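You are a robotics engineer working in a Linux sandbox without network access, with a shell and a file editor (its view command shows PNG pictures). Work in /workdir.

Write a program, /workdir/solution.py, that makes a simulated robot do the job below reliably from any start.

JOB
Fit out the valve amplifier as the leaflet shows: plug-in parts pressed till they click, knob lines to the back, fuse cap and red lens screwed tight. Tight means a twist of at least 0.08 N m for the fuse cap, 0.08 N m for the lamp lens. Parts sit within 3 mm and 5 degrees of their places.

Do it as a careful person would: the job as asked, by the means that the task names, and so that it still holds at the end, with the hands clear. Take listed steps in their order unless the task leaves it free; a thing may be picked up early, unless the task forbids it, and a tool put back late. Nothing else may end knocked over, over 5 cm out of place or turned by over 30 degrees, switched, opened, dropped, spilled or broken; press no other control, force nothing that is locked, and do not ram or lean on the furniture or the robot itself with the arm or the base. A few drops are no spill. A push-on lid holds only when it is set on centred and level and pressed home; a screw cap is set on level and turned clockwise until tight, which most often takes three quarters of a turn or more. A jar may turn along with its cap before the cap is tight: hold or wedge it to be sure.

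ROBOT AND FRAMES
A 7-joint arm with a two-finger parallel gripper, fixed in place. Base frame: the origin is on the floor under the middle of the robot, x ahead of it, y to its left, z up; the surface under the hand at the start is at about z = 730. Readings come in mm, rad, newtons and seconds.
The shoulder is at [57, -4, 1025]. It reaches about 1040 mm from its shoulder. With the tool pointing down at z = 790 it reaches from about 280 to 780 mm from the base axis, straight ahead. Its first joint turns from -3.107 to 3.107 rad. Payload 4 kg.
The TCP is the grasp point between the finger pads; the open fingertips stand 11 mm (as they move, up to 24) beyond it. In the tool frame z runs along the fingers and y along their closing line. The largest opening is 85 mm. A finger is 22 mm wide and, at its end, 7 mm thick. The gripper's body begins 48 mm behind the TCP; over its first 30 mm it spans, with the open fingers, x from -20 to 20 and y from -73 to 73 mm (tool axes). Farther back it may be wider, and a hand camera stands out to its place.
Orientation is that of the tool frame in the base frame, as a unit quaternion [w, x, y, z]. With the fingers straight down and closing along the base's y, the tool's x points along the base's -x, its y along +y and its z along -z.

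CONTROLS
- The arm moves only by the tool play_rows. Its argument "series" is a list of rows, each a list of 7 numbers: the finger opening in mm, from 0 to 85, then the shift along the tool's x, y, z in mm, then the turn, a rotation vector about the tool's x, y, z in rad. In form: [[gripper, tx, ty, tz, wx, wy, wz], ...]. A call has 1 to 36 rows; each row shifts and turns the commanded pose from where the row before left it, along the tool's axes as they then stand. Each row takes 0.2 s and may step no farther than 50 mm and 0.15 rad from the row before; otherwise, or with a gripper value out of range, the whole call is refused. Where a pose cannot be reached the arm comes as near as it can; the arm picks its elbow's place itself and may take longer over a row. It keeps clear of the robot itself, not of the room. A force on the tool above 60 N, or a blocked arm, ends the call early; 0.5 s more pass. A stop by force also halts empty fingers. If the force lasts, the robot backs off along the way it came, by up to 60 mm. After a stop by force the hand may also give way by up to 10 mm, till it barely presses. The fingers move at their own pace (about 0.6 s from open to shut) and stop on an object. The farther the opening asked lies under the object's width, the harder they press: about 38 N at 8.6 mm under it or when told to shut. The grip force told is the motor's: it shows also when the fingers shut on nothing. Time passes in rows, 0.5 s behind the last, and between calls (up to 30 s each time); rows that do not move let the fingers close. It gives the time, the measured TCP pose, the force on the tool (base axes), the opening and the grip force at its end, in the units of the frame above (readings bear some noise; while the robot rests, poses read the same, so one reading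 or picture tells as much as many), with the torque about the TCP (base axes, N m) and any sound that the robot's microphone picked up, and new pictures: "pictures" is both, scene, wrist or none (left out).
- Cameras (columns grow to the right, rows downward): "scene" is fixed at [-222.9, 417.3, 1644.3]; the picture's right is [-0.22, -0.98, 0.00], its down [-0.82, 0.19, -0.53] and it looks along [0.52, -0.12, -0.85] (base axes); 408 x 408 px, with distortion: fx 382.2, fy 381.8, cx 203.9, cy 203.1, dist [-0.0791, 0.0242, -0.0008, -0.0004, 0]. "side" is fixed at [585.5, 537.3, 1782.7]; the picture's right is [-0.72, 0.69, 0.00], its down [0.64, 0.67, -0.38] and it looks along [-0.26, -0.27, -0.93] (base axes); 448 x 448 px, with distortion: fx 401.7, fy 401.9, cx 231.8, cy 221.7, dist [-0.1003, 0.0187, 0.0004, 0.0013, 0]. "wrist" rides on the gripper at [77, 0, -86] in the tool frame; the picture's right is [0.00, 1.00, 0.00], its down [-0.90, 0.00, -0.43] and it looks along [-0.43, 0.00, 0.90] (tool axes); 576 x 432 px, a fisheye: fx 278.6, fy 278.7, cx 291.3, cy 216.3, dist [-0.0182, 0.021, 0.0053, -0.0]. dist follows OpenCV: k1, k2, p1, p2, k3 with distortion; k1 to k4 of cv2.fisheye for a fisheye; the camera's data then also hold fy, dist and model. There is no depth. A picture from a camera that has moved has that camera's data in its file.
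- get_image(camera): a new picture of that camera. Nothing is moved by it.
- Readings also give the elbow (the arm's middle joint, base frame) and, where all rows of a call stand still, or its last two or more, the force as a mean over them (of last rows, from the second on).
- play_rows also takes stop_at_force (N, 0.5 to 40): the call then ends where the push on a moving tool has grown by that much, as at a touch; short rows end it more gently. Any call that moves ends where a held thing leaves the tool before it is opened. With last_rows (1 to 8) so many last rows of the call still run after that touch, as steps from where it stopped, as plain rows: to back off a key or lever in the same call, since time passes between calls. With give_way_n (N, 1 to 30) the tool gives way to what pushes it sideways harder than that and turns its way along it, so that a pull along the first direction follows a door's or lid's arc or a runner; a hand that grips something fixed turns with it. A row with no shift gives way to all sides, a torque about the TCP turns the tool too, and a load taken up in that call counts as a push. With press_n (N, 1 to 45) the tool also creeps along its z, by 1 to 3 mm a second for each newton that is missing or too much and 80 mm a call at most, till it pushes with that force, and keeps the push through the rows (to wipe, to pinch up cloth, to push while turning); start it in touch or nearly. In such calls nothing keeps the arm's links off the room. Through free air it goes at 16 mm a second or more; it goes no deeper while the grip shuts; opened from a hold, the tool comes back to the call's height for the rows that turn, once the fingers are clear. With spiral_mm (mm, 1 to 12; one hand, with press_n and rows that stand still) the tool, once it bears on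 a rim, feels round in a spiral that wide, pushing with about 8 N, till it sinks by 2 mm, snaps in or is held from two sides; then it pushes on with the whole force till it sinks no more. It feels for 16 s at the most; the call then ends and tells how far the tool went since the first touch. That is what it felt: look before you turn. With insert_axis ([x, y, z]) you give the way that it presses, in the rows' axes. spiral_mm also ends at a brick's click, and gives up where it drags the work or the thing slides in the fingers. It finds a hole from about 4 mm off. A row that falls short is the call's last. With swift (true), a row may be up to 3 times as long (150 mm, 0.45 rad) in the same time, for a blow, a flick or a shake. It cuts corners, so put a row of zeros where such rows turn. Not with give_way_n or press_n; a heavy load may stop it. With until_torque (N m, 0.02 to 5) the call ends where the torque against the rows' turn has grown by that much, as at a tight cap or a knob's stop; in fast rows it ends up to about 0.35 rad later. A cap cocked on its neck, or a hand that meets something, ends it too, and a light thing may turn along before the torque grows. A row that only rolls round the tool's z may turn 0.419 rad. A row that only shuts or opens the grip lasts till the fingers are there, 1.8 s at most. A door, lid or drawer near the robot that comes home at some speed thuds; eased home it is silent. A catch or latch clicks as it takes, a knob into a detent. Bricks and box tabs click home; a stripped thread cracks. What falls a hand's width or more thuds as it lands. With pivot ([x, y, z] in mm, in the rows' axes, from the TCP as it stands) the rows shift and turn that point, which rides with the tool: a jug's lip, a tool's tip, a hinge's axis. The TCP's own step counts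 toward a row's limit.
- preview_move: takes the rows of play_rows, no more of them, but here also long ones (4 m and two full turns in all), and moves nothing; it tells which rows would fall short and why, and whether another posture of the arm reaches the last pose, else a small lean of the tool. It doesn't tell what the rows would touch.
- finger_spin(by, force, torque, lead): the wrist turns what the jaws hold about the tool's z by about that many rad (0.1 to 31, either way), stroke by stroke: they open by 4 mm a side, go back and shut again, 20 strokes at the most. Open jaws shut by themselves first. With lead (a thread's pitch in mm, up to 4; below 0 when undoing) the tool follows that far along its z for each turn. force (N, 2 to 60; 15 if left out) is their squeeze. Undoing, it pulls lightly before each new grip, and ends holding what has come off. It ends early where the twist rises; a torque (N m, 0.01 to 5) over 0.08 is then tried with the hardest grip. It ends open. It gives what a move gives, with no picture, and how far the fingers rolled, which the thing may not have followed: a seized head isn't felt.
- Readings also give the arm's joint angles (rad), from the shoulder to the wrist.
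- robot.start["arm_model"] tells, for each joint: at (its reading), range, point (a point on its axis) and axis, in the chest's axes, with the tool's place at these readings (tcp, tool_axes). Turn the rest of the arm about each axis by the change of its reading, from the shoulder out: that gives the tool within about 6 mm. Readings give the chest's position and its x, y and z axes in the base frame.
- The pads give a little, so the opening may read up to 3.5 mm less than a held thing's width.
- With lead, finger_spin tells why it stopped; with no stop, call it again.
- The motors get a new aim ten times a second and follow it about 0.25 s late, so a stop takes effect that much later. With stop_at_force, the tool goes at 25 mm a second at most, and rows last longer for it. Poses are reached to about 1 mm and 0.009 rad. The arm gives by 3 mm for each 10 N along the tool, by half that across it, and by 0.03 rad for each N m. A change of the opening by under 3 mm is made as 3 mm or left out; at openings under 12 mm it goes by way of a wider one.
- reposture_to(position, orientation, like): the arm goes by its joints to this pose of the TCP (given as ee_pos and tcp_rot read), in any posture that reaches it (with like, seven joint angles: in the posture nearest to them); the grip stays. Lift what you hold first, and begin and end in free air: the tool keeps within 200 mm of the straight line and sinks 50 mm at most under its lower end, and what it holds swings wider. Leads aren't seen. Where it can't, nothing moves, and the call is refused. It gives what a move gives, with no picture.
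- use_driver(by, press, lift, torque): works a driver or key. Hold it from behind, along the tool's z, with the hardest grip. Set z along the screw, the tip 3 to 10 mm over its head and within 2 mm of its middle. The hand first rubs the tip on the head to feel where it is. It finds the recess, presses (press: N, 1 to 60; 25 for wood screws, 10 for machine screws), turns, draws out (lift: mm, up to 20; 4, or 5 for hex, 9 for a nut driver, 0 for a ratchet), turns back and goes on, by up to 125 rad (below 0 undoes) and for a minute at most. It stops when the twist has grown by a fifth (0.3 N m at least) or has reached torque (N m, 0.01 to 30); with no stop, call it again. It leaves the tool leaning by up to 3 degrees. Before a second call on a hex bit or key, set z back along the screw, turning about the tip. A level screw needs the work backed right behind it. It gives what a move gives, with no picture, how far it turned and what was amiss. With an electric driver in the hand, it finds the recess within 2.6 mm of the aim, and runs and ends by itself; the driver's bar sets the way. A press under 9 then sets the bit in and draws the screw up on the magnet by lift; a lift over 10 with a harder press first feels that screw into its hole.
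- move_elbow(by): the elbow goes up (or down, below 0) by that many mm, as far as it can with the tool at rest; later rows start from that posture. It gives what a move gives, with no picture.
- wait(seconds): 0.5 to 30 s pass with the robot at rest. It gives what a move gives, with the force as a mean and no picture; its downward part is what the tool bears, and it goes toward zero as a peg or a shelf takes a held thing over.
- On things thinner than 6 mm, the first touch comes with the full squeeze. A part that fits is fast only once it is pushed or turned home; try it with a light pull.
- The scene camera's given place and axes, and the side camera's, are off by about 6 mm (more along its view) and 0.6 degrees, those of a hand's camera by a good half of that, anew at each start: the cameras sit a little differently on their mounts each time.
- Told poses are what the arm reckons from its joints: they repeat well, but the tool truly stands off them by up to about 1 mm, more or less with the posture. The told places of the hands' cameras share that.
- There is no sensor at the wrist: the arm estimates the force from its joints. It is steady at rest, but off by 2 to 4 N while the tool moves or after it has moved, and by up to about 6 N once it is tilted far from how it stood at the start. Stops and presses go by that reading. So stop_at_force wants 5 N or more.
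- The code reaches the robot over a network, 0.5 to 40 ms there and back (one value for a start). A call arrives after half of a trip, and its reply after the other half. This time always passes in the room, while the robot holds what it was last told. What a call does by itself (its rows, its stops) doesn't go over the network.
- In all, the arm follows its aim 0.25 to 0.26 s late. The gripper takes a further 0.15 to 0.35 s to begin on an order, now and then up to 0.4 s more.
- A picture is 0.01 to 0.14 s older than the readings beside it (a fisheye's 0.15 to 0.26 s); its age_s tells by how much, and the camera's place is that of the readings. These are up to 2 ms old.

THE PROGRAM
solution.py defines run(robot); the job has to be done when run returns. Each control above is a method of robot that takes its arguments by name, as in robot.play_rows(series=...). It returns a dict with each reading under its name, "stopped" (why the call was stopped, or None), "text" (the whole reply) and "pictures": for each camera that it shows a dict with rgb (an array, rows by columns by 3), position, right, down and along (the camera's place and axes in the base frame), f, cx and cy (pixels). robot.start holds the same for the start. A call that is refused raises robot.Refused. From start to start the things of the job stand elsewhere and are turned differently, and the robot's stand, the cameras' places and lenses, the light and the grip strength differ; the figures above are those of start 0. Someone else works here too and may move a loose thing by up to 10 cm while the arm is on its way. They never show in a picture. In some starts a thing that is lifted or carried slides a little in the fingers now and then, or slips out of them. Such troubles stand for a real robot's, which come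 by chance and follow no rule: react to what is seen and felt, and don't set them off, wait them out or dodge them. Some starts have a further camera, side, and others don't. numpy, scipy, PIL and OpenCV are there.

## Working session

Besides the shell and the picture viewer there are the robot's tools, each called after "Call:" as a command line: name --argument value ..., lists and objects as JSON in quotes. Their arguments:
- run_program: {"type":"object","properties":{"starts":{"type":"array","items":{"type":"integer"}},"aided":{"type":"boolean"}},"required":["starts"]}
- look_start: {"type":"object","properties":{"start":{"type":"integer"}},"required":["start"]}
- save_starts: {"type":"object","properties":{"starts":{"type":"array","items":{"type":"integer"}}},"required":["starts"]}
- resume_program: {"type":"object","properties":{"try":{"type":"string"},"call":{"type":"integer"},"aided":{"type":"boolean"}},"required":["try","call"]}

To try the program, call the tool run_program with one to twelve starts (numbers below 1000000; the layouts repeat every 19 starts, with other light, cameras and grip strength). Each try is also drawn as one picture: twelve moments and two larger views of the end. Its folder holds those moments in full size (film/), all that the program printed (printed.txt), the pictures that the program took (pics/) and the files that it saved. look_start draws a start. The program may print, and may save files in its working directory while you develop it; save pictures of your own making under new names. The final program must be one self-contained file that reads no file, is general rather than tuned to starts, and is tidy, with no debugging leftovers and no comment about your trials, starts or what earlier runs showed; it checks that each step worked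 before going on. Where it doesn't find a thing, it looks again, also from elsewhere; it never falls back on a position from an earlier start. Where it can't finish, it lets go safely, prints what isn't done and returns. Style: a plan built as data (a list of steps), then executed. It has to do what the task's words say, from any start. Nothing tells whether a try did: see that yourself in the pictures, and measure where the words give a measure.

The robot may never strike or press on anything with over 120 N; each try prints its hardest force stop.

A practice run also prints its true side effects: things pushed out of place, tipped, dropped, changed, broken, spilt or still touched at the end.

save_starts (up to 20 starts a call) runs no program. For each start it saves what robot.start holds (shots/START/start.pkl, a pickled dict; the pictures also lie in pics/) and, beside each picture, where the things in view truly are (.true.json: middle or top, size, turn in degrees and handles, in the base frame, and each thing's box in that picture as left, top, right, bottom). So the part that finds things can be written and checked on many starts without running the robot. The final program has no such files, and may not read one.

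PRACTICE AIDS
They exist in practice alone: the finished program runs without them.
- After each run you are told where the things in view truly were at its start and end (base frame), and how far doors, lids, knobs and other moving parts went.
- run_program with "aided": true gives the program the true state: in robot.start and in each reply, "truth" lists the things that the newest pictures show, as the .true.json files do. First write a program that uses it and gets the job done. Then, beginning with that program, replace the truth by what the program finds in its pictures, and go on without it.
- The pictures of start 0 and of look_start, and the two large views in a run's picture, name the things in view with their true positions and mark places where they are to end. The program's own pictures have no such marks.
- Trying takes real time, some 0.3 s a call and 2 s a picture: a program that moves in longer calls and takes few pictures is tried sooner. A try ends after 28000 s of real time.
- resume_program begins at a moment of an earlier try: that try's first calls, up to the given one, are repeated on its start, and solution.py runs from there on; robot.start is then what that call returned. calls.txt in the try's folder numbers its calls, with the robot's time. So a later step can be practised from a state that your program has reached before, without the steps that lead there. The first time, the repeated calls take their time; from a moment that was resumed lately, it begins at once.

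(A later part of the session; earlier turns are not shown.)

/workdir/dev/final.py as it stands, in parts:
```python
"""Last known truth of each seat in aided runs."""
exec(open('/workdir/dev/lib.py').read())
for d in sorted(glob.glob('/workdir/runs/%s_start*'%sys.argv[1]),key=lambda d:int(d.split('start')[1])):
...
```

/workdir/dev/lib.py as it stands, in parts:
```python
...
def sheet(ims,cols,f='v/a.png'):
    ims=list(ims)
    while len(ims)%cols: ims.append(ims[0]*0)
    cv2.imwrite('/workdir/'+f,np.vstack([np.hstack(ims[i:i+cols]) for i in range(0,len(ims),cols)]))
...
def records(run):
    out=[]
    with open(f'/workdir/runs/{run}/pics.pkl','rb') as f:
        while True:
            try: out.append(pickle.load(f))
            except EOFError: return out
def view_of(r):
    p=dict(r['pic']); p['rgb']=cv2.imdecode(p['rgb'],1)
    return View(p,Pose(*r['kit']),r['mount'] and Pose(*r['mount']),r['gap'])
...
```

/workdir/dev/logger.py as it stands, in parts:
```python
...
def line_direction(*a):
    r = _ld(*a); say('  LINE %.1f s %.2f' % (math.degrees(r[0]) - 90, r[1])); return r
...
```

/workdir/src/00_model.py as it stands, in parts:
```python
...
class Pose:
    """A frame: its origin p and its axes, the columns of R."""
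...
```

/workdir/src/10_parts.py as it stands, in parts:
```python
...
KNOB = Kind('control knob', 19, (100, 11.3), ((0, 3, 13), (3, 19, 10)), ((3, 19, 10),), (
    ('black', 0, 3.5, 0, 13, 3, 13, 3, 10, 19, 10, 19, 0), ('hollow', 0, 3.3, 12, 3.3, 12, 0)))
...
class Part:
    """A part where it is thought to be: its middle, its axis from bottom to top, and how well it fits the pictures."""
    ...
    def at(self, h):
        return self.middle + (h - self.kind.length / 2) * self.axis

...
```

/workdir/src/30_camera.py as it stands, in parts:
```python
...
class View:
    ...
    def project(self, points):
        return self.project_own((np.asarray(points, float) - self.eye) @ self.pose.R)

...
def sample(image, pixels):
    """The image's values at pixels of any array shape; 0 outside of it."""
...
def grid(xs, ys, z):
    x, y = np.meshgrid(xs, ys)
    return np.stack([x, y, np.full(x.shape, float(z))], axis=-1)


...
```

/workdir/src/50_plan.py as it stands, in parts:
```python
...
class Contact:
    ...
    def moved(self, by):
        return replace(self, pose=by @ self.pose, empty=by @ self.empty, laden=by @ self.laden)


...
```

View /workdir/runs/023_start75/film.png

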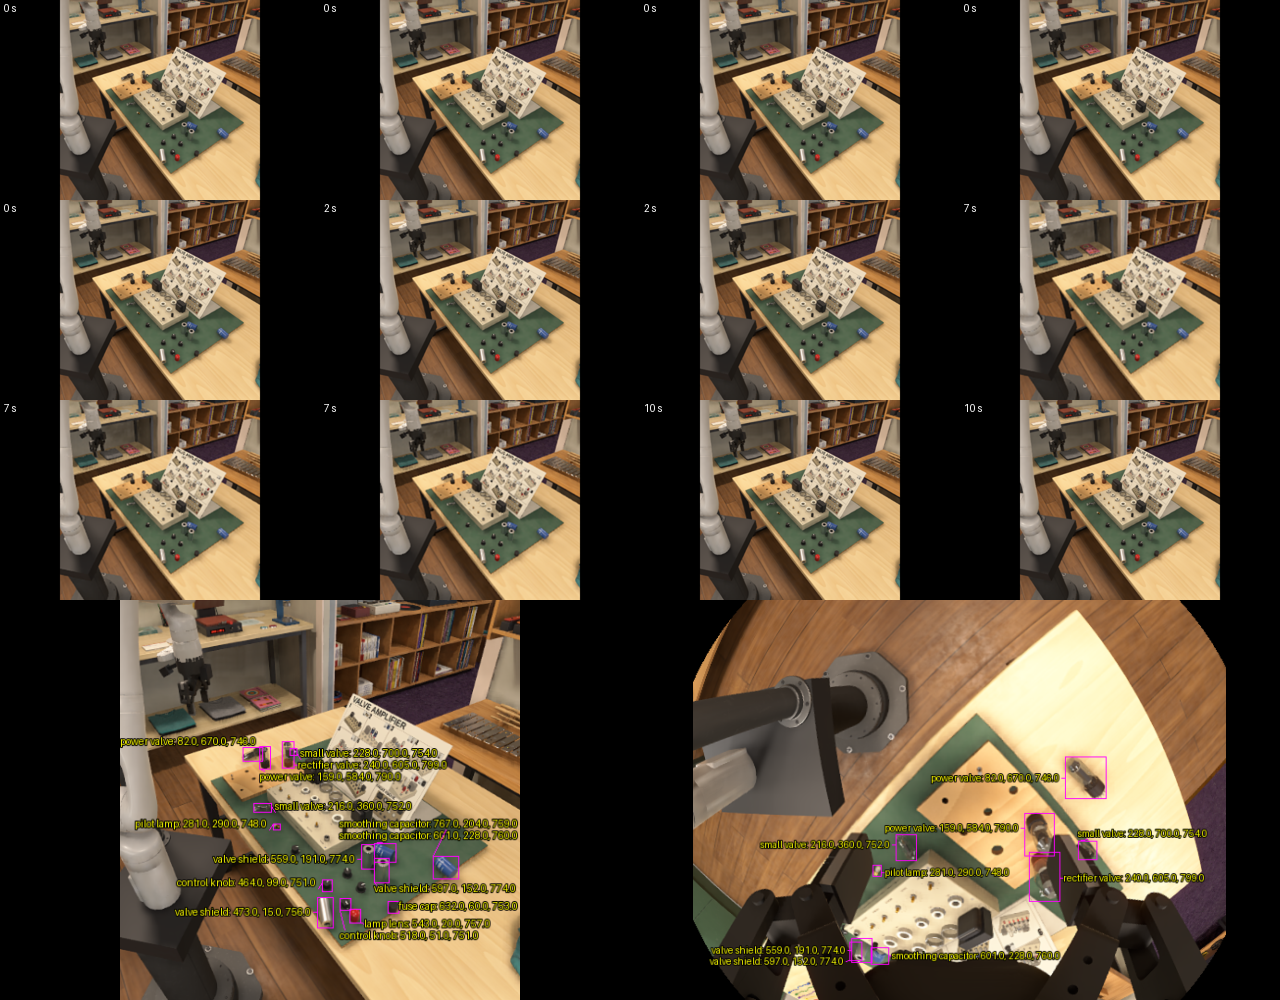

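```bash
cd /workdir && export OMP_NUM_THREADS=1 && cat > dev/vline.py <<'E'
exec(open('/workdir/dev/lib.py').read())
R=records(sys.argv[1]); ims=[]; last=None
for r in R:
    if r['held'] and r['tag']=='hold': last=r['held']
    if r['tag']=='line_up' and last and r['seat'].endswith(sys.argv[2]):
        v=view_of(r); top=Part(KNOB,last[1],last[2]).moved(Pose(*r['pose'])).at(19)
        P=grid(np.arange(-20,20,0.2),np.arange(20,-20,-0.2),0)+top
        im=np.ascontiguousarray((sample(v.rgb,v.project(P))[:,:,::-1]*1.3).clip(0,255).astype(np.uint8))
        a,s=line_direction(v,top,math.pi/2,4)
        cv2.putText(im,'%.1f %.2f'%(math.degrees(a)-90,s),(3,14),0,0.5,(0,255,255)); cv2.circle(im,(100,100),50,(255,0,255),1); ims.append(im)
sheet(ims,5)
E
python dev/vline.py 023_start60 4; grep -n -A330 "== pilot lamp" runs/023_start60/log.txt | cut -c1-190 | grep -v "repo n0" | head -120
```

```text
465:== pilot lamp real 426 cpu 53
466-    851 play n1 stop_at_force=12 [-29.1 -14.6 900.9] F [ 3.6  2.  -2.2] gap 40.0  
467-    852 play n1 stop_at_force=12 [-28.4 -14.5 916.8] F [ 3.6  2.  -1. ] gap 40.0  
468-    853 play n1  [-28.4 -14.5 916.5] F [ 3.9  2.1 -1.1] gap 85.2  
472-  INSPECT pilot lamp [-146.1 -159.7  748. ] az -5 tilt 95.0 sc 1.02 | true (array([-0.7,  0.6, -0.4]), 95)
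473-  MOVE (30, 1) cost 4.3 open 29 29 held at [-6.   0.  26.2] to pilot lamp [132. -68. 807.] az 0 tilt 0.0 sc 0.00 hand az -90
474-    868 play n1  [-171.9 -209.8  819. ] F [ 3.6  1.8 -1.9] gap 29.6  
479-    878 play n2 stop_at_force=12 [-125.1 -162.2  778.2] F [ 2.8 -0.7  0. ] gap 29.6  
480-    879 play n4 stop_at_force=10 [-125.1 -161.   765. ] F [3.1 0.3 0.4] gap 29.6  
481-    880 play n1 stop_at_force=10 [-124.7 -161.   763.9] F [2.8 1.  0. ] gap 29.6  
482-    881 play n1  [-124.5 -161.5  763.9] F [ 2.3  1.2 -0.7] gap 10.8  
483-    882 play n3  [-124.8 -161.9  788.3] F [ 1.1  0.4 -0.5] gap 10.8  
484-  HOLD true-believed (tool) [1.2 0.3 1. ] tilt 97 / 95.2
487-  HOLD true-believed (tool) [-1.5  0.8 -2.2] tilt 2 / 0.2
488-    890 play n3 stop_at_force=12 [131.3 -86.4 844.7] F [0.9 1.4 0.5] gap 10.4  
489-    891 play n2 stop_at_force=10 [132.1 -85.8 838.6] F [1.5 0.9 0.1] gap 10.4  
490-    892 play n1 stop_at_force=10 [132.4 -86.2 838.9] F [1.8 0.8 0.3] gap 10.4  
491-    910 play n10 press_n=7 [133.1 -86.2 825. ] F [-0.2 -0.8  6.5] gap 10.4  
492-    912 play n10 press_n=7 [132.9 -86.1 825.1] F [ 0.9 -0.6  6.4] gap 10.4  
493-  HOLD true-believed (tool) [-1.3  0.6 -2.6] tilt 1 / 1.1
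494-    914 play n1  [132.8 -86.2 825. ] F [1.9 1.  0.2] gap 29.2  
495-    915 play n4  [132.6 -85.7 857.7] F [ 3.2  1.6 -2.3] gap 29.2  
496-  PRESS_TOP False
497-  MOVE (30, 1) cost 4.3 open 29 29 held at [-6.   0.  26.2] to pilot lamp [132. -68. 807.] az 0 tilt 0.0 sc 0.00 hand az -90
499-    918 play n2 stop_at_force=12 [132.5 -86.7 841.2] F [ 2.5  0.8 -1.1] gap 29.2  
500-    919 play n4 stop_at_force=10 [131.3 -85.4 826.7] F [ 1.9  0.5 -0.3] gap 29.2  
501-    920 play n1 stop_at_force=10 [132.5 -86.2 826. ] F [ 1.9  0.9 -1.4] gap 29.2  
502-    921 play n1  [132.5 -86.3 826.5] F [ 2.4  0.8 -0.9] gap 10.4  
503-    923 play n5  [132.5 -86.6 874.5] F [ 1.6  1.5 -1.7] gap 10.4  
504-  HOLD true-believed (tool) [-1.6  0.  -1.3] tilt 0 / 0.2
505-  TROUBLE in set_in the part did not get fast
506-    924 play n4  [132.5 -86.6 874.2] F [ 1.6  1.1 -1.8] gap 10.4  
511-    934 play n1 stop_at_force=12 [-221.4 -130.2  791.6] F [ 2.7  0.6 -0.3] gap 10.4  
512-    935 play n4 stop_at_force=10 [-221.9 -130.9  779.1] F [2.4 0.7 2. ] gap 10.4  
513-    936 play n1 stop_at_force=10 [-221.8 -130.6  778.9] F [2.1 0.  4.5] gap 10.4  
514-    938 play n1  [-221.7 -130.6  779. ] F [ 3.3  1.3 -0.3] gap 29.2  
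515-    939 play n3  [-221.4 -131.   806.6] F [ 4.1  2.  -1. ] gap 29.2  
516-    940 play n1 stop_at_force=12 [-221.3 -130.4  822.2] F [ 3.3  1.6 -0.9] gap 29.2  
517-    941 play n1  [-221.2 -130.3  822.2] F [ 3.2  1.6 -0.9] gap 85.2  
522-  INSPECT pilot lamp [-234.9 -121.7  761. ] az -28 tilt 95.0 sc 0.70 | true (array([-0.3, -1.4, -0.4]), 95)
523-  MOVE (30, 1) cost 4.2 open 29 29 held at [-6.   0.  26.2] to pilot lamp [132. -68. 807.] az 0 tilt 0.0 sc 0.00 hand az -90
524-    958 play n1  [-273.8 -143.4  843.7] F [ 2.3  0.5 -1.6] gap 28.8  
530-    971 play n2 stop_at_force=12 [-215.8 -131.8  791.8] F [2.6 1.2 0.8] gap 28.8  
531-    972 play n4 stop_at_force=10 [-216.6 -131.9  777.5] F [ 3.1  1.8 -0.3] gap 28.8  
532-    973 play n1 stop_at_force=10 [-215.9 -131.   777.3] F [ 2.9  1.3 -0.4] gap 28.8  
533-    974 play n1  [-215.8 -130.8  777.3] F [ 2.   1.2 -0.3] gap 11.2  
534-    976 play n4  [-216.4 -132.9  807.9] F [ 2.9  0.1 -0.5] gap 11.2  
535-  HOLD true-believed (tool) [ 1.6 -0.8  0.6] tilt 93 / 94.9
540-  HOLD true-believed (tool) [ 1.5 -0.5  0.5] tilt 10 / 0.3
541-    986 play n3 stop_at_force=12 [132.2 -86.9 844.8] F [ 2.6  2.  -0.7] gap 11.2  
542-    987 play n2 stop_at_force=10 [131.6 -85.9 838.3] F [ 3.   1.  -0.9] gap 11.2  
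543-    988 play n1 stop_at_force=10 [132.7 -86.4 839.9] F [ 2.2  1.  -1.1] gap 11.2  
544-    992 play n10 press_n=7 [133.1 -86.2 828.4] F [2.9 2.7 1.5] gap 10.8 stopped in row 10: it sank and bears again, or is held from two sides; the commanded pose is now the measured one 
545-    994 play n10 press_n=7 [133.  -86.1 828. ] F [1.4 1.7 7.3] gap 10.8  
546-  HOLD true-believed (tool) [ 0.2  0.4 -0.1] tilt 4 / 1.0
547-    996 play n1  [132.9 -86.2 828.1] F [ 2.6  1.8 -0.5] gap 29.2  
548-    998 play n4  [133.1 -86.4 860.6] F [ 0.8  1.  -2.7] gap 29.2  
549-  PRESS_TOP False
550-  MOVE (30, 1) cost 4.2 open 29 29 held at [-6.   0.  26.2] to pilot lamp [132. -68. 807.] az 0 tilt 0.0 sc 0.00 hand az -90
552-    1000 play n2 stop_at_force=12 [131.9 -86.6 840.8] F [2.3 1.7 0.1] gap 29.2  
553-    1002 play n4 stop_at_force=10 [132.7 -86.2 826.5] F [ 1.3  1.9 -1.1] gap 29.2  
554-    1002 play n1 stop_at_force=10 [131.5 -86.  826.4] F [ 1.7  1.3 -2.1] gap 29.2  
555-    1003 play n1  [132.1 -86.1 826.6] F [ 3.1  0.5 -1.2] gap 10.8  
556-    1005 play n5  [131.3 -86.4 874.5] F [ 2.9  1.3 -1.5] gap 10.4  
557-  HOLD true-believed (tool) [-1.3  0.4 -1.3] tilt 3 / 0.3
558-  TROUBLE in set_in the part did not get fast
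559-    1006 play n4  [131.3 -86.5 874. ] F [ 3.1  1.4 -1.3] gap 10.4  
563-    1018 play n1 stop_at_force=12 [-221.6 -130.1  791.6] F [ 2.7  0.8 -0.3] gap 10.4  
564-    1019 play n4 stop_at_force=10 [-221.  -131.8  777.7] F [2.  1.3 0.1] gap 10.4  
565-    1020 play n1 stop_at_force=10 [-221.7 -130.   777.9] F [3.2 0.5 0.3] gap 10.4  
566-    1021 play n1  [-221.7 -130.1  777.9] F [3.2 0.4 0.5] gap 29.2  
567-    1022 play n3  [-221.4 -130.5  807.8] F [ 2.6 -0.2 -1. ] gap 29.2  
568-    1023 play n1 stop_at_force=12 [-221.5 -130.2  823.2] F [ 2.7  0.6 -0.8] gap 29.2  
569-    1025 play n1  [-221.7 -130.3  822.7] F [ 2.8  0.6 -0.1] gap 84.8  
574-  INSPECT pilot lamp [-238.2 -119.7  761. ] az -29 tilt 95.0 sc 0.81 | true (array([ 0.1, -0.5, -0.4]), 95)
575-  MOVE (30, 1) cost 4.2 open 29 29 held at [-6.   0.  26.2] to pilot lamp [132. -68. 807.] az 0 tilt 0.0 sc 0.00 hand az -90
576-    1036 play n1  [-250.8 -170.5  835.7] F [ 2.7  2.5 -1.4] gap 28.8  
581-    1046 play n2 stop_at_force=12 [-219.5 -129.9  791. ] F [3.3 0.2 0.3] gap 28.8  
582-    1048 play n4 stop_at_force=10 [-220.  -130.4  777.7] F [2.2 0.8 0.5] gap 28.8  
583-    1048 play n1 stop_at_force=10 [-218.6 -130.   777.1] F [3.  1.7 0.3] gap 28.8  
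584-    1050 play n1  [-218.6 -130.   777.1] F [3.1 1.6 0. ] gap 10.8  
585-    1051 play n3  [-219.9 -129.6  801.3] F [ 2.9  1.4 -1.5] gap 10.8  
586-  HOLD true-believed (tool) [ 1.2 -0.9  0.9] tilt 94 / 95.1
590-  HOLD true-believed (tool) [ 0.6 -0.6  0.7] tilt 8 / 0.1
591-    1063 play n3 stop_at_force=12 [132.1 -86.7 844.9] F [1.1 0.7 0.3] gap 10.8  
592-    1064 play n2 stop_at_force=10 [132.  -86.5 838.3] F [2.5 0.3 0.5] gap 10.8  
593-    1065 play n1 stop_at_force=10 [132.1 -86.6 838.6] F [2.  0.6 0.5] gap 10.8  
594-    1083 play n10 press_n=7 [133.6 -84.9 828.6] F [ 3.4 -0.2  5.5] gap 10.4  
595-    1085 play n10 press_n=7 [133.3 -84.9 828.6] F [ 2.1 -0.6  7.6] gap 10.4  
596-  HOLD true-believed (tool) [ 0.8 -0.1  0.2] tilt 1 / 1.3
597-    1087 play n1  [133.3 -84.8 828.7] F [ 3.3 -0.9 -0.7] gap 29.2  
598-    1088 play n4  [133.2 -85.2 860.2] F [ 1.2  0.8 -0.6] gap 29.2  
599-  PRESS_TOP False
600-  MOVE (30, 1) cost 4.2 open 29 29 held at [-6.   0.  26.2] to pilot lamp [132. -68. 807.] az 0 tilt 0.0 sc 0.00 hand az -90
602-    1090 play n2 stop_at_force=12 [132.1 -86.4 841.5] F [ 1.9  1.3 -2.1] gap 29.2  
603-    1092 play n4 stop_at_force=10 [131.2 -86.4 826.1] F [2.3 2.  0.7] gap 29.2  
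604-    1092 play n1 stop_at_force=10 [132.5 -85.5 826.9] F [2.  1.7 0.1] gap 29.2  
605-    1094 play n1  [132.4 -85.4 826.9] F [ 2.1  1.5 -0.1] gap 10.4  
606-    1095 play n5  [131.8 -87.  875.1] F [ 2.7  1.  -1.6] gap 10.4  
607-  HOLD true-believed (tool) [-0.4  0.7 -1.2] tilt 1 / 0.2
608-  TROUBLE in set_in the part did not get fast
609-    1097 play n4  [131.9 -87.  874.8] F [ 2.6  0.7 -1.8] gap 10.4  
614-    1106 play n1 stop_at_force=12 [-221.9 -130.3  792. ] F [ 2.9  0.2 -0.6] gap 10.4  
615-    1108 play n4 stop_at_force=10 [-221.2 -131.3  776.9] F [ 3.2  0.3 -0.5] gap 10.4  
616-    1108 play n1 stop_at_force=10 [-220.8 -130.2  778.2] F [ 2.6  0.1 -1.1] gap 10.4  
617-    1109 play n1  [-221.9 -129.9  778.2] F [ 3.  -0.1 -0.7] gap 29.2  
618-    1110 play n3  [-221.3 -130.1  807.7] F [ 2.3 -0.1 -1.8] gap 29.2  
619-    1112 play n1 stop_at_force=12 [-221.6 -130.4  823. ] F [ 1.9 -0.1 -1.2] gap 29.2  
620-    1113 play n1  [-221.5 -130.3  823.1] F [ 1.9 -0.2 -1. ] gap 84.8  
624-  INSPECT pilot lamp [-238.9 -120.2  761. ] az -27 tilt 95.0 sc 0.85 | true (array([-0.5, -0.1, -0.4]), 96)
625-  MOVE (30, 1) cost 4.3 open 23 29 held at [-6.   0.  26.2] to pilot lamp [132. -68. 807.] az 0 tilt 0.0 sc 0.00 hand az -90
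626-    1130 play n1  [-244.8 -139.8  850.1] F [ 1.6 -0.2 -2.1] gap 23.2  
632-    1142 play n2 stop_at_force=12 [-219.9 -130.1  791.6] F [ 2.6  0.1 -0.7] gap 23.2  
633-    1143 play n4 stop_at_force=10 [-219.9 -129.7  776.9] F [2.2 0.2 0.4] gap 23.2  
634-    1144 play n1 stop_at_force=10 [-219.8 -129.3  778.2] F [ 3.   0.1 -0.6] gap 23.2  
635-    1145 play n1  [-219.8 -129.2  778.2] F [ 2.7  0.  -0.1] gap 10.8  
636-    1146 play n3  [-220.2 -130.6  801.2] F [ 2.6  0.5 -1.2] gap 10.8  
637-  HOLD true-believed (tool) [-0.2  0.4 -0.3] tilt 96 / 94.9
641-  HOLD true-believed (tool) [-1.   0.   0.1] tilt 3 / 0.1
642-    1158 play n3 stop_at_force=12 [132.1 -87.  844.6] F [ 2.4  1.  -0.7] gap 10.8  
```

View /workdir/v/a.png

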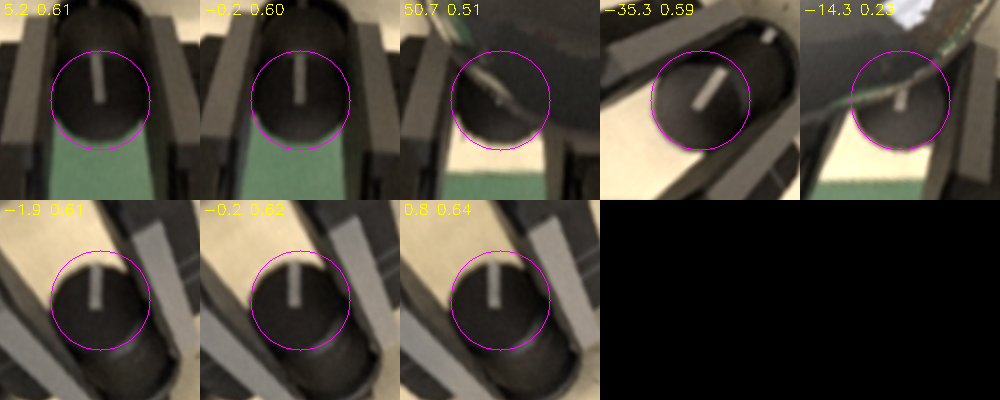

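```bash
cd /workdir && export OMP_NUM_THREADS=1 && for d in runs/019_start{5,10,14} runs/020_start11 runs/022_start* runs/023_start{59,60,72}; do echo $d; sed -n '/== pilot lamp/,/== fuse /p' $d/log.txt | grep -E "press_n|PRESS_TOP|SEATED|MOVE" | cut -c1-230 | sed 's/stopped in row 10: //; s/the commanded pose is now the measured one//; s/it sank and bears again, or is held from two sides/SANK/; s/to pilot lamp.*//' | tail -6; done; grep KIT runs/023_start60/log.txt
```

```text
runs/019_start5
  MOVE ('ends', 1) cost 6.7 open 37 43 held at [-7.5  0.  21.4] 
  MOVE (30, 1) cost 4.0 open 29 29 held at [-5.5  0.  26. ] 
    1163 play n10 press_n=7 [144.8 -55.7 828.3] F [0.6 2.  5.9] gap 10.5  
    1178 play n10 press_n=20 [132.2 -66.9 843.8] F [-4.7 -1.7 20. ] gap 0.0  heard: snap
  PRESS_TOP True
  SEATED pilot lamp (array([ 0.1, -1. ,  1.1]), 0, 47.0)
runs/019_start10
  MOVE (105, 1) cost 3.3 open 31 31 held at [-9.   0.  23.6] 
  MOVE (42, 1) cost 4.6 open 29 29 held at [-2.8  0.  27.7] 
    1217 play n10 press_n=7 [152.5 -62.9 826.8] F [-1.4 -1.8  4.7] gap 10.4  
    1232 play n10 press_n=20 [132.5 -66.9 843.9] F [-3.5 -2.  19.7] gap 0.0  heard: snap
  PRESS_TOP True
  SEATED pilot lamp (array([-0.3,  0.6,  1.3]), 0, 104.0)
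runs/019_start14
  MOVE (136, 1) cost 3.8 open 31 31 held at [ 5.2  0.  24.7] 
  MOVE (48, 1) cost 4.8 open 29 29 held at [-2.2  0.  27.7] 
    1239 play n10 press_n=7 [152.8 -74.1 823.9] F [6.4 5.8 8.3] gap 10.2  
    1254 play n10 press_n=20 [132.6 -67.1 843.7] F [-2.9 -1.  19.2] gap 0.0  heard: snap
  PRESS_TOP True
  SEATED pilot lamp (array([ 0.5, -0.1,  1. ]), 0, 15.0)
runs/020_start11
  MOVE (36, 1) cost 4.7 open 23 29 held at [-5.2  0.  26.5] 
    1198 play n10 press_n=7 [149.7 -64.2 828.3] F [ 0.5  0.8 -0.8] gap 10.8 SANK;  
    1200 play n10 press_n=7 [149.9 -63.7 827.8] F [-1.9 -0.8  7.9] gap 10.8  
    1213 play n10 press_n=20 [131.8 -66.4 844. ] F [-4.2 -3.  19.7] gap 0.0  heard: snap
  PRESS_TOP True
  SEATED pilot lamp (array([-0.6,  0.4,  1. ]), 0, -13.0)
runs/022_start0
  MOVE (30, 1) cost 4.2 open 29 29 held at [-6.   0.  26.2] 
    1189 play n10 press_n=7 [144.3 -54.1 829.4] F [ 3.3 -1.   4.9] gap 10.2  
    1192 play n10 press_n=7 [144.2 -54.2 829.3] F [ 2.3 -0.5  7.7] gap 10.2  
    1205 play n10 press_n=20 [132.3 -66.1 843.4] F [-4.4 -2.3 21.1] gap 0.0  heard: snap
  PRESS_TOP True
  SEATED pilot lamp (array([0.4, 1.2, 1.1]), 0, -13.0)
runs/022_start1
  MOVE (42, 1) cost 4.6 open 29 29 held at [-2.8  0.  27.7] 
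    1049 play n10 press_n=7 [151.7 -67.7 826.9] F [-0.8 -0.6  7.5] gap 10.4  
    1052 play n10 press_n=7 [151.5 -67.5 827. ] F [-0.4 -0.5  6.9] gap 10.4  
    1064 play n10 press_n=20 [132.2 -66.9 844.3] F [-4.7 -2.3 19.6] gap 0.0  heard: snap
  PRESS_TOP True
  SEATED pilot lamp (array([-0.3,  0.4,  1.4]), 0, -31.0)
runs/022_start12
  MOVE (30, 1) cost 4.2 open 23 29 held at [-5.5  0.  26. ] 
    960 play n10 press_n=7 [149.2 -68.8 828.9] F [-0.9  0.5  0. ] gap 10.7 SANK;  
    962 play n10 press_n=7 [149.5 -68.6 828.5] F [-2.7 -0.6  7.2] gap 10.7  
    974 play n10 press_n=20 [131.8 -66.1 844.1] F [-5.9 -0.3 19.8] gap 0.0  heard: snap
  PRESS_TOP True
  SEATED pilot lamp (array([-0.1, -0.7,  1.2]), 0, -27.0)
runs/022_start4
  MOVE (48, 1) cost 6.5 open 16 29 held at [-1.9  0.  27.3] 
    1010 play n10 press_n=7 [150.8 -57.  823.8] F [-5.  -2.8  6. ] gap 10.5  
    1012 play n10 press_n=7 [150.6 -56.8 823.7] F [-5.6 -3.7  7.5] gap 10.5  
    1027 play n10 press_n=20 [131.7 -66.9 843.9] F [-4.6 -0.2 21. ] gap 0.0  heard: snap
  PRESS_TOP True
  SEATED pilot lamp (array([-0.7,  0.4,  1.3]), 0, -45.0)
runs/023_start59
  MOVE (36, 1) cost 4.5 open 29 29 held at [-3.7  0.  27.8] 
    927 play n10 press_n=7 [151.  -67.3 828.9] F [-2.  -0.1  1. ] gap 10.8 SANK;  
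    929 play n10 press_n=7 [151.3 -67.4 828.3] F [-3.3 -1.4  7. ] gap 10.8  
    942 play n10 press_n=20 [132.1 -67.2 843. ] F [-5.  -1.1 19.2] gap 0.0  heard: snap
  PRESS_TOP True
  SEATED pilot lamp (array([-0.4,  0.3,  1. ]), 0, -63.0)
runs/023_start60
  MOVE (30, 1) cost 4.1 open 29 29 held at [-5.5  0.  26. ] 
    1319 play n10 press_n=7 [151.8 -68.1 824.6] F [-2.9  8.7  5.7] gap 10.4  
    1322 play n10 press_n=7 [151.8 -67.8 824.6] F [-2.3  8.6  7.4] gap 10.4  
    1335 play n10 press_n=20 [132.4 -66.7 843.4] F [-2.1 -2.  20.7] gap 0.0  heard: snap
  PRESS_TOP True
  SEATED pilot lamp (array([0.5, 0.3, 0.6]), 0, -33.0)
runs/023_start72
  MOVE (42, 1) cost 4.6 open 29 29 held at [-2.8  0.  27.7] 
    1168 play n10 press_n=7 [148.7 -59.1 828.9] F [-0.9  2.5  0.5] gap 10.8 SANK;  
    1170 play n10 press_n=7 [148.7 -58.9 828.4] F [-1.6  1.5  6.6] gap 10.8  
    1184 play n10 press_n=20 [132.8 -66.9 844.2] F [-2.2 -0.9 19.5] gap 0.0  heard: snap
  PRESS_TOP True
  SEATED pilot lamp (array([-0.4,  0.8,  1.3]), 0, -24.0)
KIT [540.3 357.5   0.4] -45.04
```

```bash
cd /workdir && grep -n -E "SURVEY|AROUND|TROUBLE|thud|^==" runs/023_start60/log.txt | cut -c1-140 | sed -n 1,75p; sed -n '/== valve shield 1/,/== valve shield 2/p' runs/023_start60/log.txt | cut -c1-200 | grep -B12 -A3 thud
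```

```text
27:  SURVEY capacitor [331.6 149.1 759.5] az -179 tilt 90.0 sc 1.38
28:  SURVEY valve shield [192.8  69.2 756. ] az 71 tilt 90.0 sc 1.40
29:  SURVEY power valve [-256.2  134.5  758. ] az -47 tilt 92.0 sc 1.10
30:  SURVEY capacitor [265.7  49.7 759.5] az 107 tilt 90.0 sc 1.11
31:  SURVEY power valve [-324.2  135.7  758. ] az -121 tilt 92.0 sc 0.90
32:  SURVEY control knob [276.8 -77.2 751.5] az 0 tilt 0.0 sc 1.44 line -34.3
33:  SURVEY control knob [ 285.1 -136.9  751.5] az 0 tilt 0.0 sc 1.47 line 49.3
34:  SURVEY rectifier valve [-286.7   63.4  799. ] az 0 tilt 0.0 sc 0.77
35:  SURVEY valve shield [ 507.3 -198.4  744. ] az -95 tilt 90.0 sc 0.82
36:  SURVEY control knob [ 228.3 -136.9  751.5] az 0 tilt 0.0 sc 1.40 line 113.6
37:  SURVEY control knob [228.1 -70.5 751.5] az 0 tilt 0.0 sc 1.42 line 147.7
38:  SURVEY control knob [ 127.  -148.2  751.5] az 0 tilt 0.0 sc 1.45 line -156.8
39:  SURVEY small valve [ -12.4 -163.1  752.6] az -117 tilt 90.0 sc 0.94
40:  SURVEY small valve [-182.6 -181.   752.6] az -114 tilt 90.0 sc 0.93
41:  SURVEY fuse cap [358.7 -55.5 753. ] az 0 tilt 0.0 sc 1.24
42:  SURVEY lamp lens [ 341.2 -137.1  757. ] az 0 tilt 0.0 sc 1.22
43:  SURVEY small valve [-377.1 -195.2  752.6] az -19 tilt 90.0 sc 0.78
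44:  SURVEY valve shield [286.3  -5.5 774. ] az 0 tilt 0.0 sc 0.58
45:  SURVEY pilot lamp [-146.6 -159.4  748. ] az -5 tilt 95.0 sc 1.17
46:  SURVEY fuse [-324.3 -142.8  758. ] az 0 tilt 0.0 sc 0.70
47:== capacitor 1 real 70 cpu 24
79:== capacitor 2 real 92 cpu 26
145:== rectifier valve real 137 cpu 31
175:== power valve 1 real 159 cpu 33
203:== power valve 2 real 183 cpu 36
236:== small valve 1 real 207 cpu 37
270:== small valve 2 real 231 cpu 38
307:== small valve 3 real 259 cpu 40
339:== valve shield 1 real 284 cpu 41
356:    618 repo n0  [180.8  49.1 947.8] F [1.7 1.4 0.5] gap 0.0 the held thing left the tool; the commanded pose is now the measured one he
357:  TROUBLE in set_in the arm stopped on its way: the held thing left the tool; the commanded pose is now the measured one
366:  AROUND valve shield [275.8 -31.1 756. ] az -21 tilt 90.0 sc 1.34
367:  AROUND control knob [228.3 -70.1 751.5] az 0 tilt 0.0 sc 1.40 line 151.9
368:  AROUND control knob [276.9 -78.2 751.5] az 0 tilt 0.0 sc 1.40 line -33.6
369:  AROUND valve shield [285.7  -4.7 774. ] az 0 tilt 0.0 sc 1.23
370:  AROUND fuse [132.9 -73.4 809.3] az -60 tilt 170.7 sc 0.43
396:== valve shield 2 real 349 cpu 50
433:== valve shield 3 real 387 cpu 51
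465:== pilot lamp real 426 cpu 53
505:  TROUBLE in set_in the part did not get fast
558:  TROUBLE in set_in the part did not get fast
608:  TROUBLE in set_in the part did not get fast
659:  TROUBLE in set_in the part did not get fast
689:  SURVEY control knob [ 228.9 -137.1  751.5] az 0 tilt 0.0 sc 1.45 line 111.6
690:  SURVEY control knob [ 284.6 -136.8  751.5] az 0 tilt 0.0 sc 1.43 line 43.4
691:  SURVEY control knob [ 128.3 -148.7  751.5] az 0 tilt 0.0 sc 1.37 line -158.7
692:  SURVEY control knob [228.5 -70.4 751.5] az 0 tilt 0.0 sc 1.39 line 145.6
693:  SURVEY control knob [277.5 -78.  751.5] az 0 tilt 0.0 sc 1.49 line -31.1
694:  SURVEY fuse cap [358.3 -55.3 753. ] az 0 tilt 0.0 sc 1.25
695:  SURVEY lamp lens [ 340.6 -136.9  757. ] az 0 tilt 0.0 sc 1.14
696:  SURVEY pilot lamp [-239.5 -119.9  761. ] az -30 tilt 95.0 sc 0.80
697:  SURVEY fuse [-324.9 -143.   758. ] az 0 tilt 0.0 sc 0.81
740:== fuse real 660 cpu 70
784:== lamp lens real 690 cpu 73
862:== fuse cap real 798 cpu 76
940:== control knob 1 real 926 cpu 78
977:== control knob 2 real 958 cpu 80
1012:== control knob 3 real 988 cpu 81
1047:== control knob 4 real 1016 cpu 82
1084:  TROUBLE in line_up the knob's line does not show
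1132:== control knob 5 real 1093 cpu 85
    590 repo n0  [213.2  19.5 844.6] F [ 1.7  1.8 -0.2] gap 85.2  
    596 repo n0  [225.2  -0.1 826.4] F [ 2.6  2.6 -0.4] gap 85.2  
    598 repo n0  [230.2  -6.  816.9] F [1.4 1.8 0.2] gap 85.2  
  INSPECT valve shield [192.4  69.2 756. ] az -109 tilt 90.0 sc 1.53 | true (array([ 1.6, -0.3, -0.4]), 90)
  MOVE (72, 1) cost 4.3 open 40 46 held at [-11.4   0.   20.1] to valve shield [-128.    2.  826.] az 0 tilt 0.0 sc 0.00 hand az -105
    602 play n1  [230.   -6.5 816.9] F [1.7 1.1 0.1] gap 40.4  
    609 repo n0  [200.8  71.6 837.1] F [ 1.9  2.3 -1.8] gap 40.4  
    611 play n4 stop_at_force=12 [201.5  70.4 790.9] F [1.3 1.8 0.3] gap 40.4  
    612 play n4 stop_at_force=10 [201.5  71.1 777.2] F [2.5 1.8 1.9] gap 40.4  
    614 play n1  [200.3  71.5 777.5] F [2.5 2.2 1.9] gap 28.4  
    615 play n6  [202.   71.  832.2] F [ 3.   1.  -1.4] gap 28.4  
  HOLD true-believed (tool) [-0.6 -0.5  0.4] tilt 90 / 90.0
    618 repo n0  [180.8  49.1 947.8] F [1.7 1.4 0.5] gap 0.0 the held thing left the tool; the commanded pose is now the measured one heard: thud
  TROUBLE in set_in the arm stopped on its way: the held thing left the tool; the commanded pose is now the measured one
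    619 play n4  [180.8  49.1 947.8] F [1.7 1.5 0.5] gap 0.0  
    620 play n1  [180.8  49.1 947.9] F [1.6 1.4 0.5] gap 84.8  
```

```bash
cd /workdir && for d in runs/023_start72 runs/023_start59 runs/022_start0 runs/022_start1; do echo $d; grep -n -B4 "no free way" $d/log.txt | cut -c1-190 ; done; grep -c REFUSED runs/02[23]*/log.txt; grep -h REFUSED runs/0*/log.txt | grep repo | wc -l
```

```text
runs/023_start72
346-    646 repo n0  [-528.8 -129.5  784.3] F [0.6 1.7 1.7] gap 26.5  
347-   REFUSED reposture_to [1.83, 0.84, 0.01, 1.76, -1.11, -0.12, 0.54] [2.25, 1.0, 0.0, 1.82, -1.76, -1.08, 0.56]
348-   REFUSED reposture_to [1.83, 0.84, 0.01, 1.76, -1.11, -0.12, 0.54] [2.04, 0.92, 0.01, 1.79, -1.44, -0.6, 0.55]
349-   REFUSED reposture_to [1.83, 0.84, 0.01, 1.76, -1.11, -0.12, 0.54] [1.93, 0.88, 0.01, 1.77, -1.27, -0.36, 0.55]
350:  TROUBLE in take there is no free way
--
358-    665 repo n0  [-372.5 -131.   839.9] F [-0.4  1.  -0.8] gap 26.5  
359-    669 repo n0  [-602.9 -148.4  797.8] F [0.3 3.2 2. ] gap 26.5  
360-    673 repo n0  [-406.4 -164.1  799.6] F [2.1 0.7 2.4] gap 26.5  
361-   REFUSED reposture_to [1.9, 0.91, -0.34, 1.91, -1.56, -1.09, 0.53] [1.97, 1.02, -0.33, 1.77, -1.67, -1.24, 0.63]
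362:  TROUBLE in take there is no free way
--
376-    694 repo n0  [-363.  -169.1  826.7] F [ 1.5 -0.3  2. ] gap 26.5  
377-   REFUSED reposture_to [1.86, 0.92, -0.27, 1.46, 0.84, 1.32, 0.71] [1.96, 0.94, -0.35, 1.66, 1.24, 1.29, 0.75]
378-    695 repo n0  [-377.6 -167.4  823.2] F [ 3.  -0.9  1.8] gap 26.5  
379-   REFUSED reposture_to [1.91, 0.94, -0.31, 1.56, 1.05, 1.31, 0.73] [1.96, 0.94, -0.35, 1.66, 1.24, 1.29, 0.75]
380:  TROUBLE in take there is no free way
--
592-    1111 repo n0  [-361.8  -31.1  814.4] F [3.3 0.5 2.6] gap 28.9  
593-   REFUSED reposture_to [1.74, 0.79, -0.02, 1.9, -1.44, -0.6, 0.16] [1.95, 0.87, 0.0, 1.95, -1.8, -1.07, 0.26]
594-    1112 repo n0  [-314.6  -53.4  818.6] F [2.4 1.  3.4] gap 28.9  
595-   REFUSED reposture_to [1.84, 0.83, -0.02, 1.92, -1.61, -0.83, 0.2] [1.95, 0.87, 0.0, 1.95, -1.8, -1.07, 0.26]
596:  TROUBLE in take there is no free way
runs/023_start59
216-   REFUSED reposture_to [1.44, 0.46, -0.3, 2.36, 1.3, 0.64, -2.42] [2.24, 1.01, 0.5, 1.82, 0.52, 1.01, -2.46]
217-    405 repo n0  [-290.5 -208.2  809. ] F [-0.2 -0.6 -2.5] gap 39.6  
218-   REFUSED reposture_to [1.84, 0.73, 0.1, 2.1, 0.92, 0.82, -2.44] [2.24, 1.01, 0.5, 1.82, 0.52, 1.01, -2.46]
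219-   REFUSED reposture_to [1.84, 0.73, 0.1, 2.1, 0.92, 0.82, -2.44] [2.04, 0.87, 0.3, 1.96, 0.72, 0.92, -2.45]
220:  TROUBLE in take there is no free way
runs/022_start0
345-    658 repo n0  [-201.7  -89.8  882.1] F [ 0.  -0.3 -1.1] gap 39.7  
346-    662 repo n0  [-366.2   -8.3  834. ] F [-0.5 -1.  -1.2] gap 39.7  
347-    666 repo n0  [-251.1  -84.3  835.1] F [-3.4  0.1 -2.7] gap 39.7  
348-   REFUSED reposture_to [1.76, 0.82, -0.19, 2.01, -1.7, -1.08, 0.31] [1.94, 0.99, 0.0, 1.85, -1.85, -1.11, 0.34]
349:  TROUBLE in take there is no free way
--
393-    754 repo n0  [-135.7 -218.6  841.8] F [-0.5 -0.2 -0.5] gap 84.8  
394-  INSPECT small valve [-173.5 -213.4  749.3] az -99 tilt 119.1 sc 0.69 | true (array([ 0.2,  1.5, -0.2]), 121)
395-  MOVE (48, 1) cost 5.9 open 33 29 held at [ 0.   0.  29.5] to small valve [-28.    2.  822.5] az 0 tilt 0.0 sc 0.00 hand az -120
396-    757 play n1  [-135.8 -218.2  841.4] F [-0.2 -0.3 -0.3] gap 33.6  
397:  TROUBLE in take there is no free way
runs/022_start1
292-    509 repo n0  [-408.3 -118.7  873.8] F [-1.1 -0.7  0.1] gap 39.2  
293-    512 repo n0  [-606.8 -120.7  827.8] F [-1.5  1.6  1.7] gap 39.2  
294-    516 repo n0  [-449.2 -141.9  825.5] F [0.1 3.4 3.2] gap 39.2  
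295-   REFUSED reposture_to [1.91, 0.9, -0.0, 1.82, -1.45, -0.86, 0.43] [1.94, 1.08, 0.0, 1.68, -1.52, -0.98, 0.45]
296:  TROUBLE in take there is no free way
runs/022_start0/log.txt:10
runs/022_start1/log.txt:8
runs/022_start12/log.txt:4
runs/022_start4/log.txt:6
runs/023_start59/log.txt:6
runs/023_start60/log.txt:8
runs/023_start72/log.txt:17
runs/023_start75/log.txt:5
99
```

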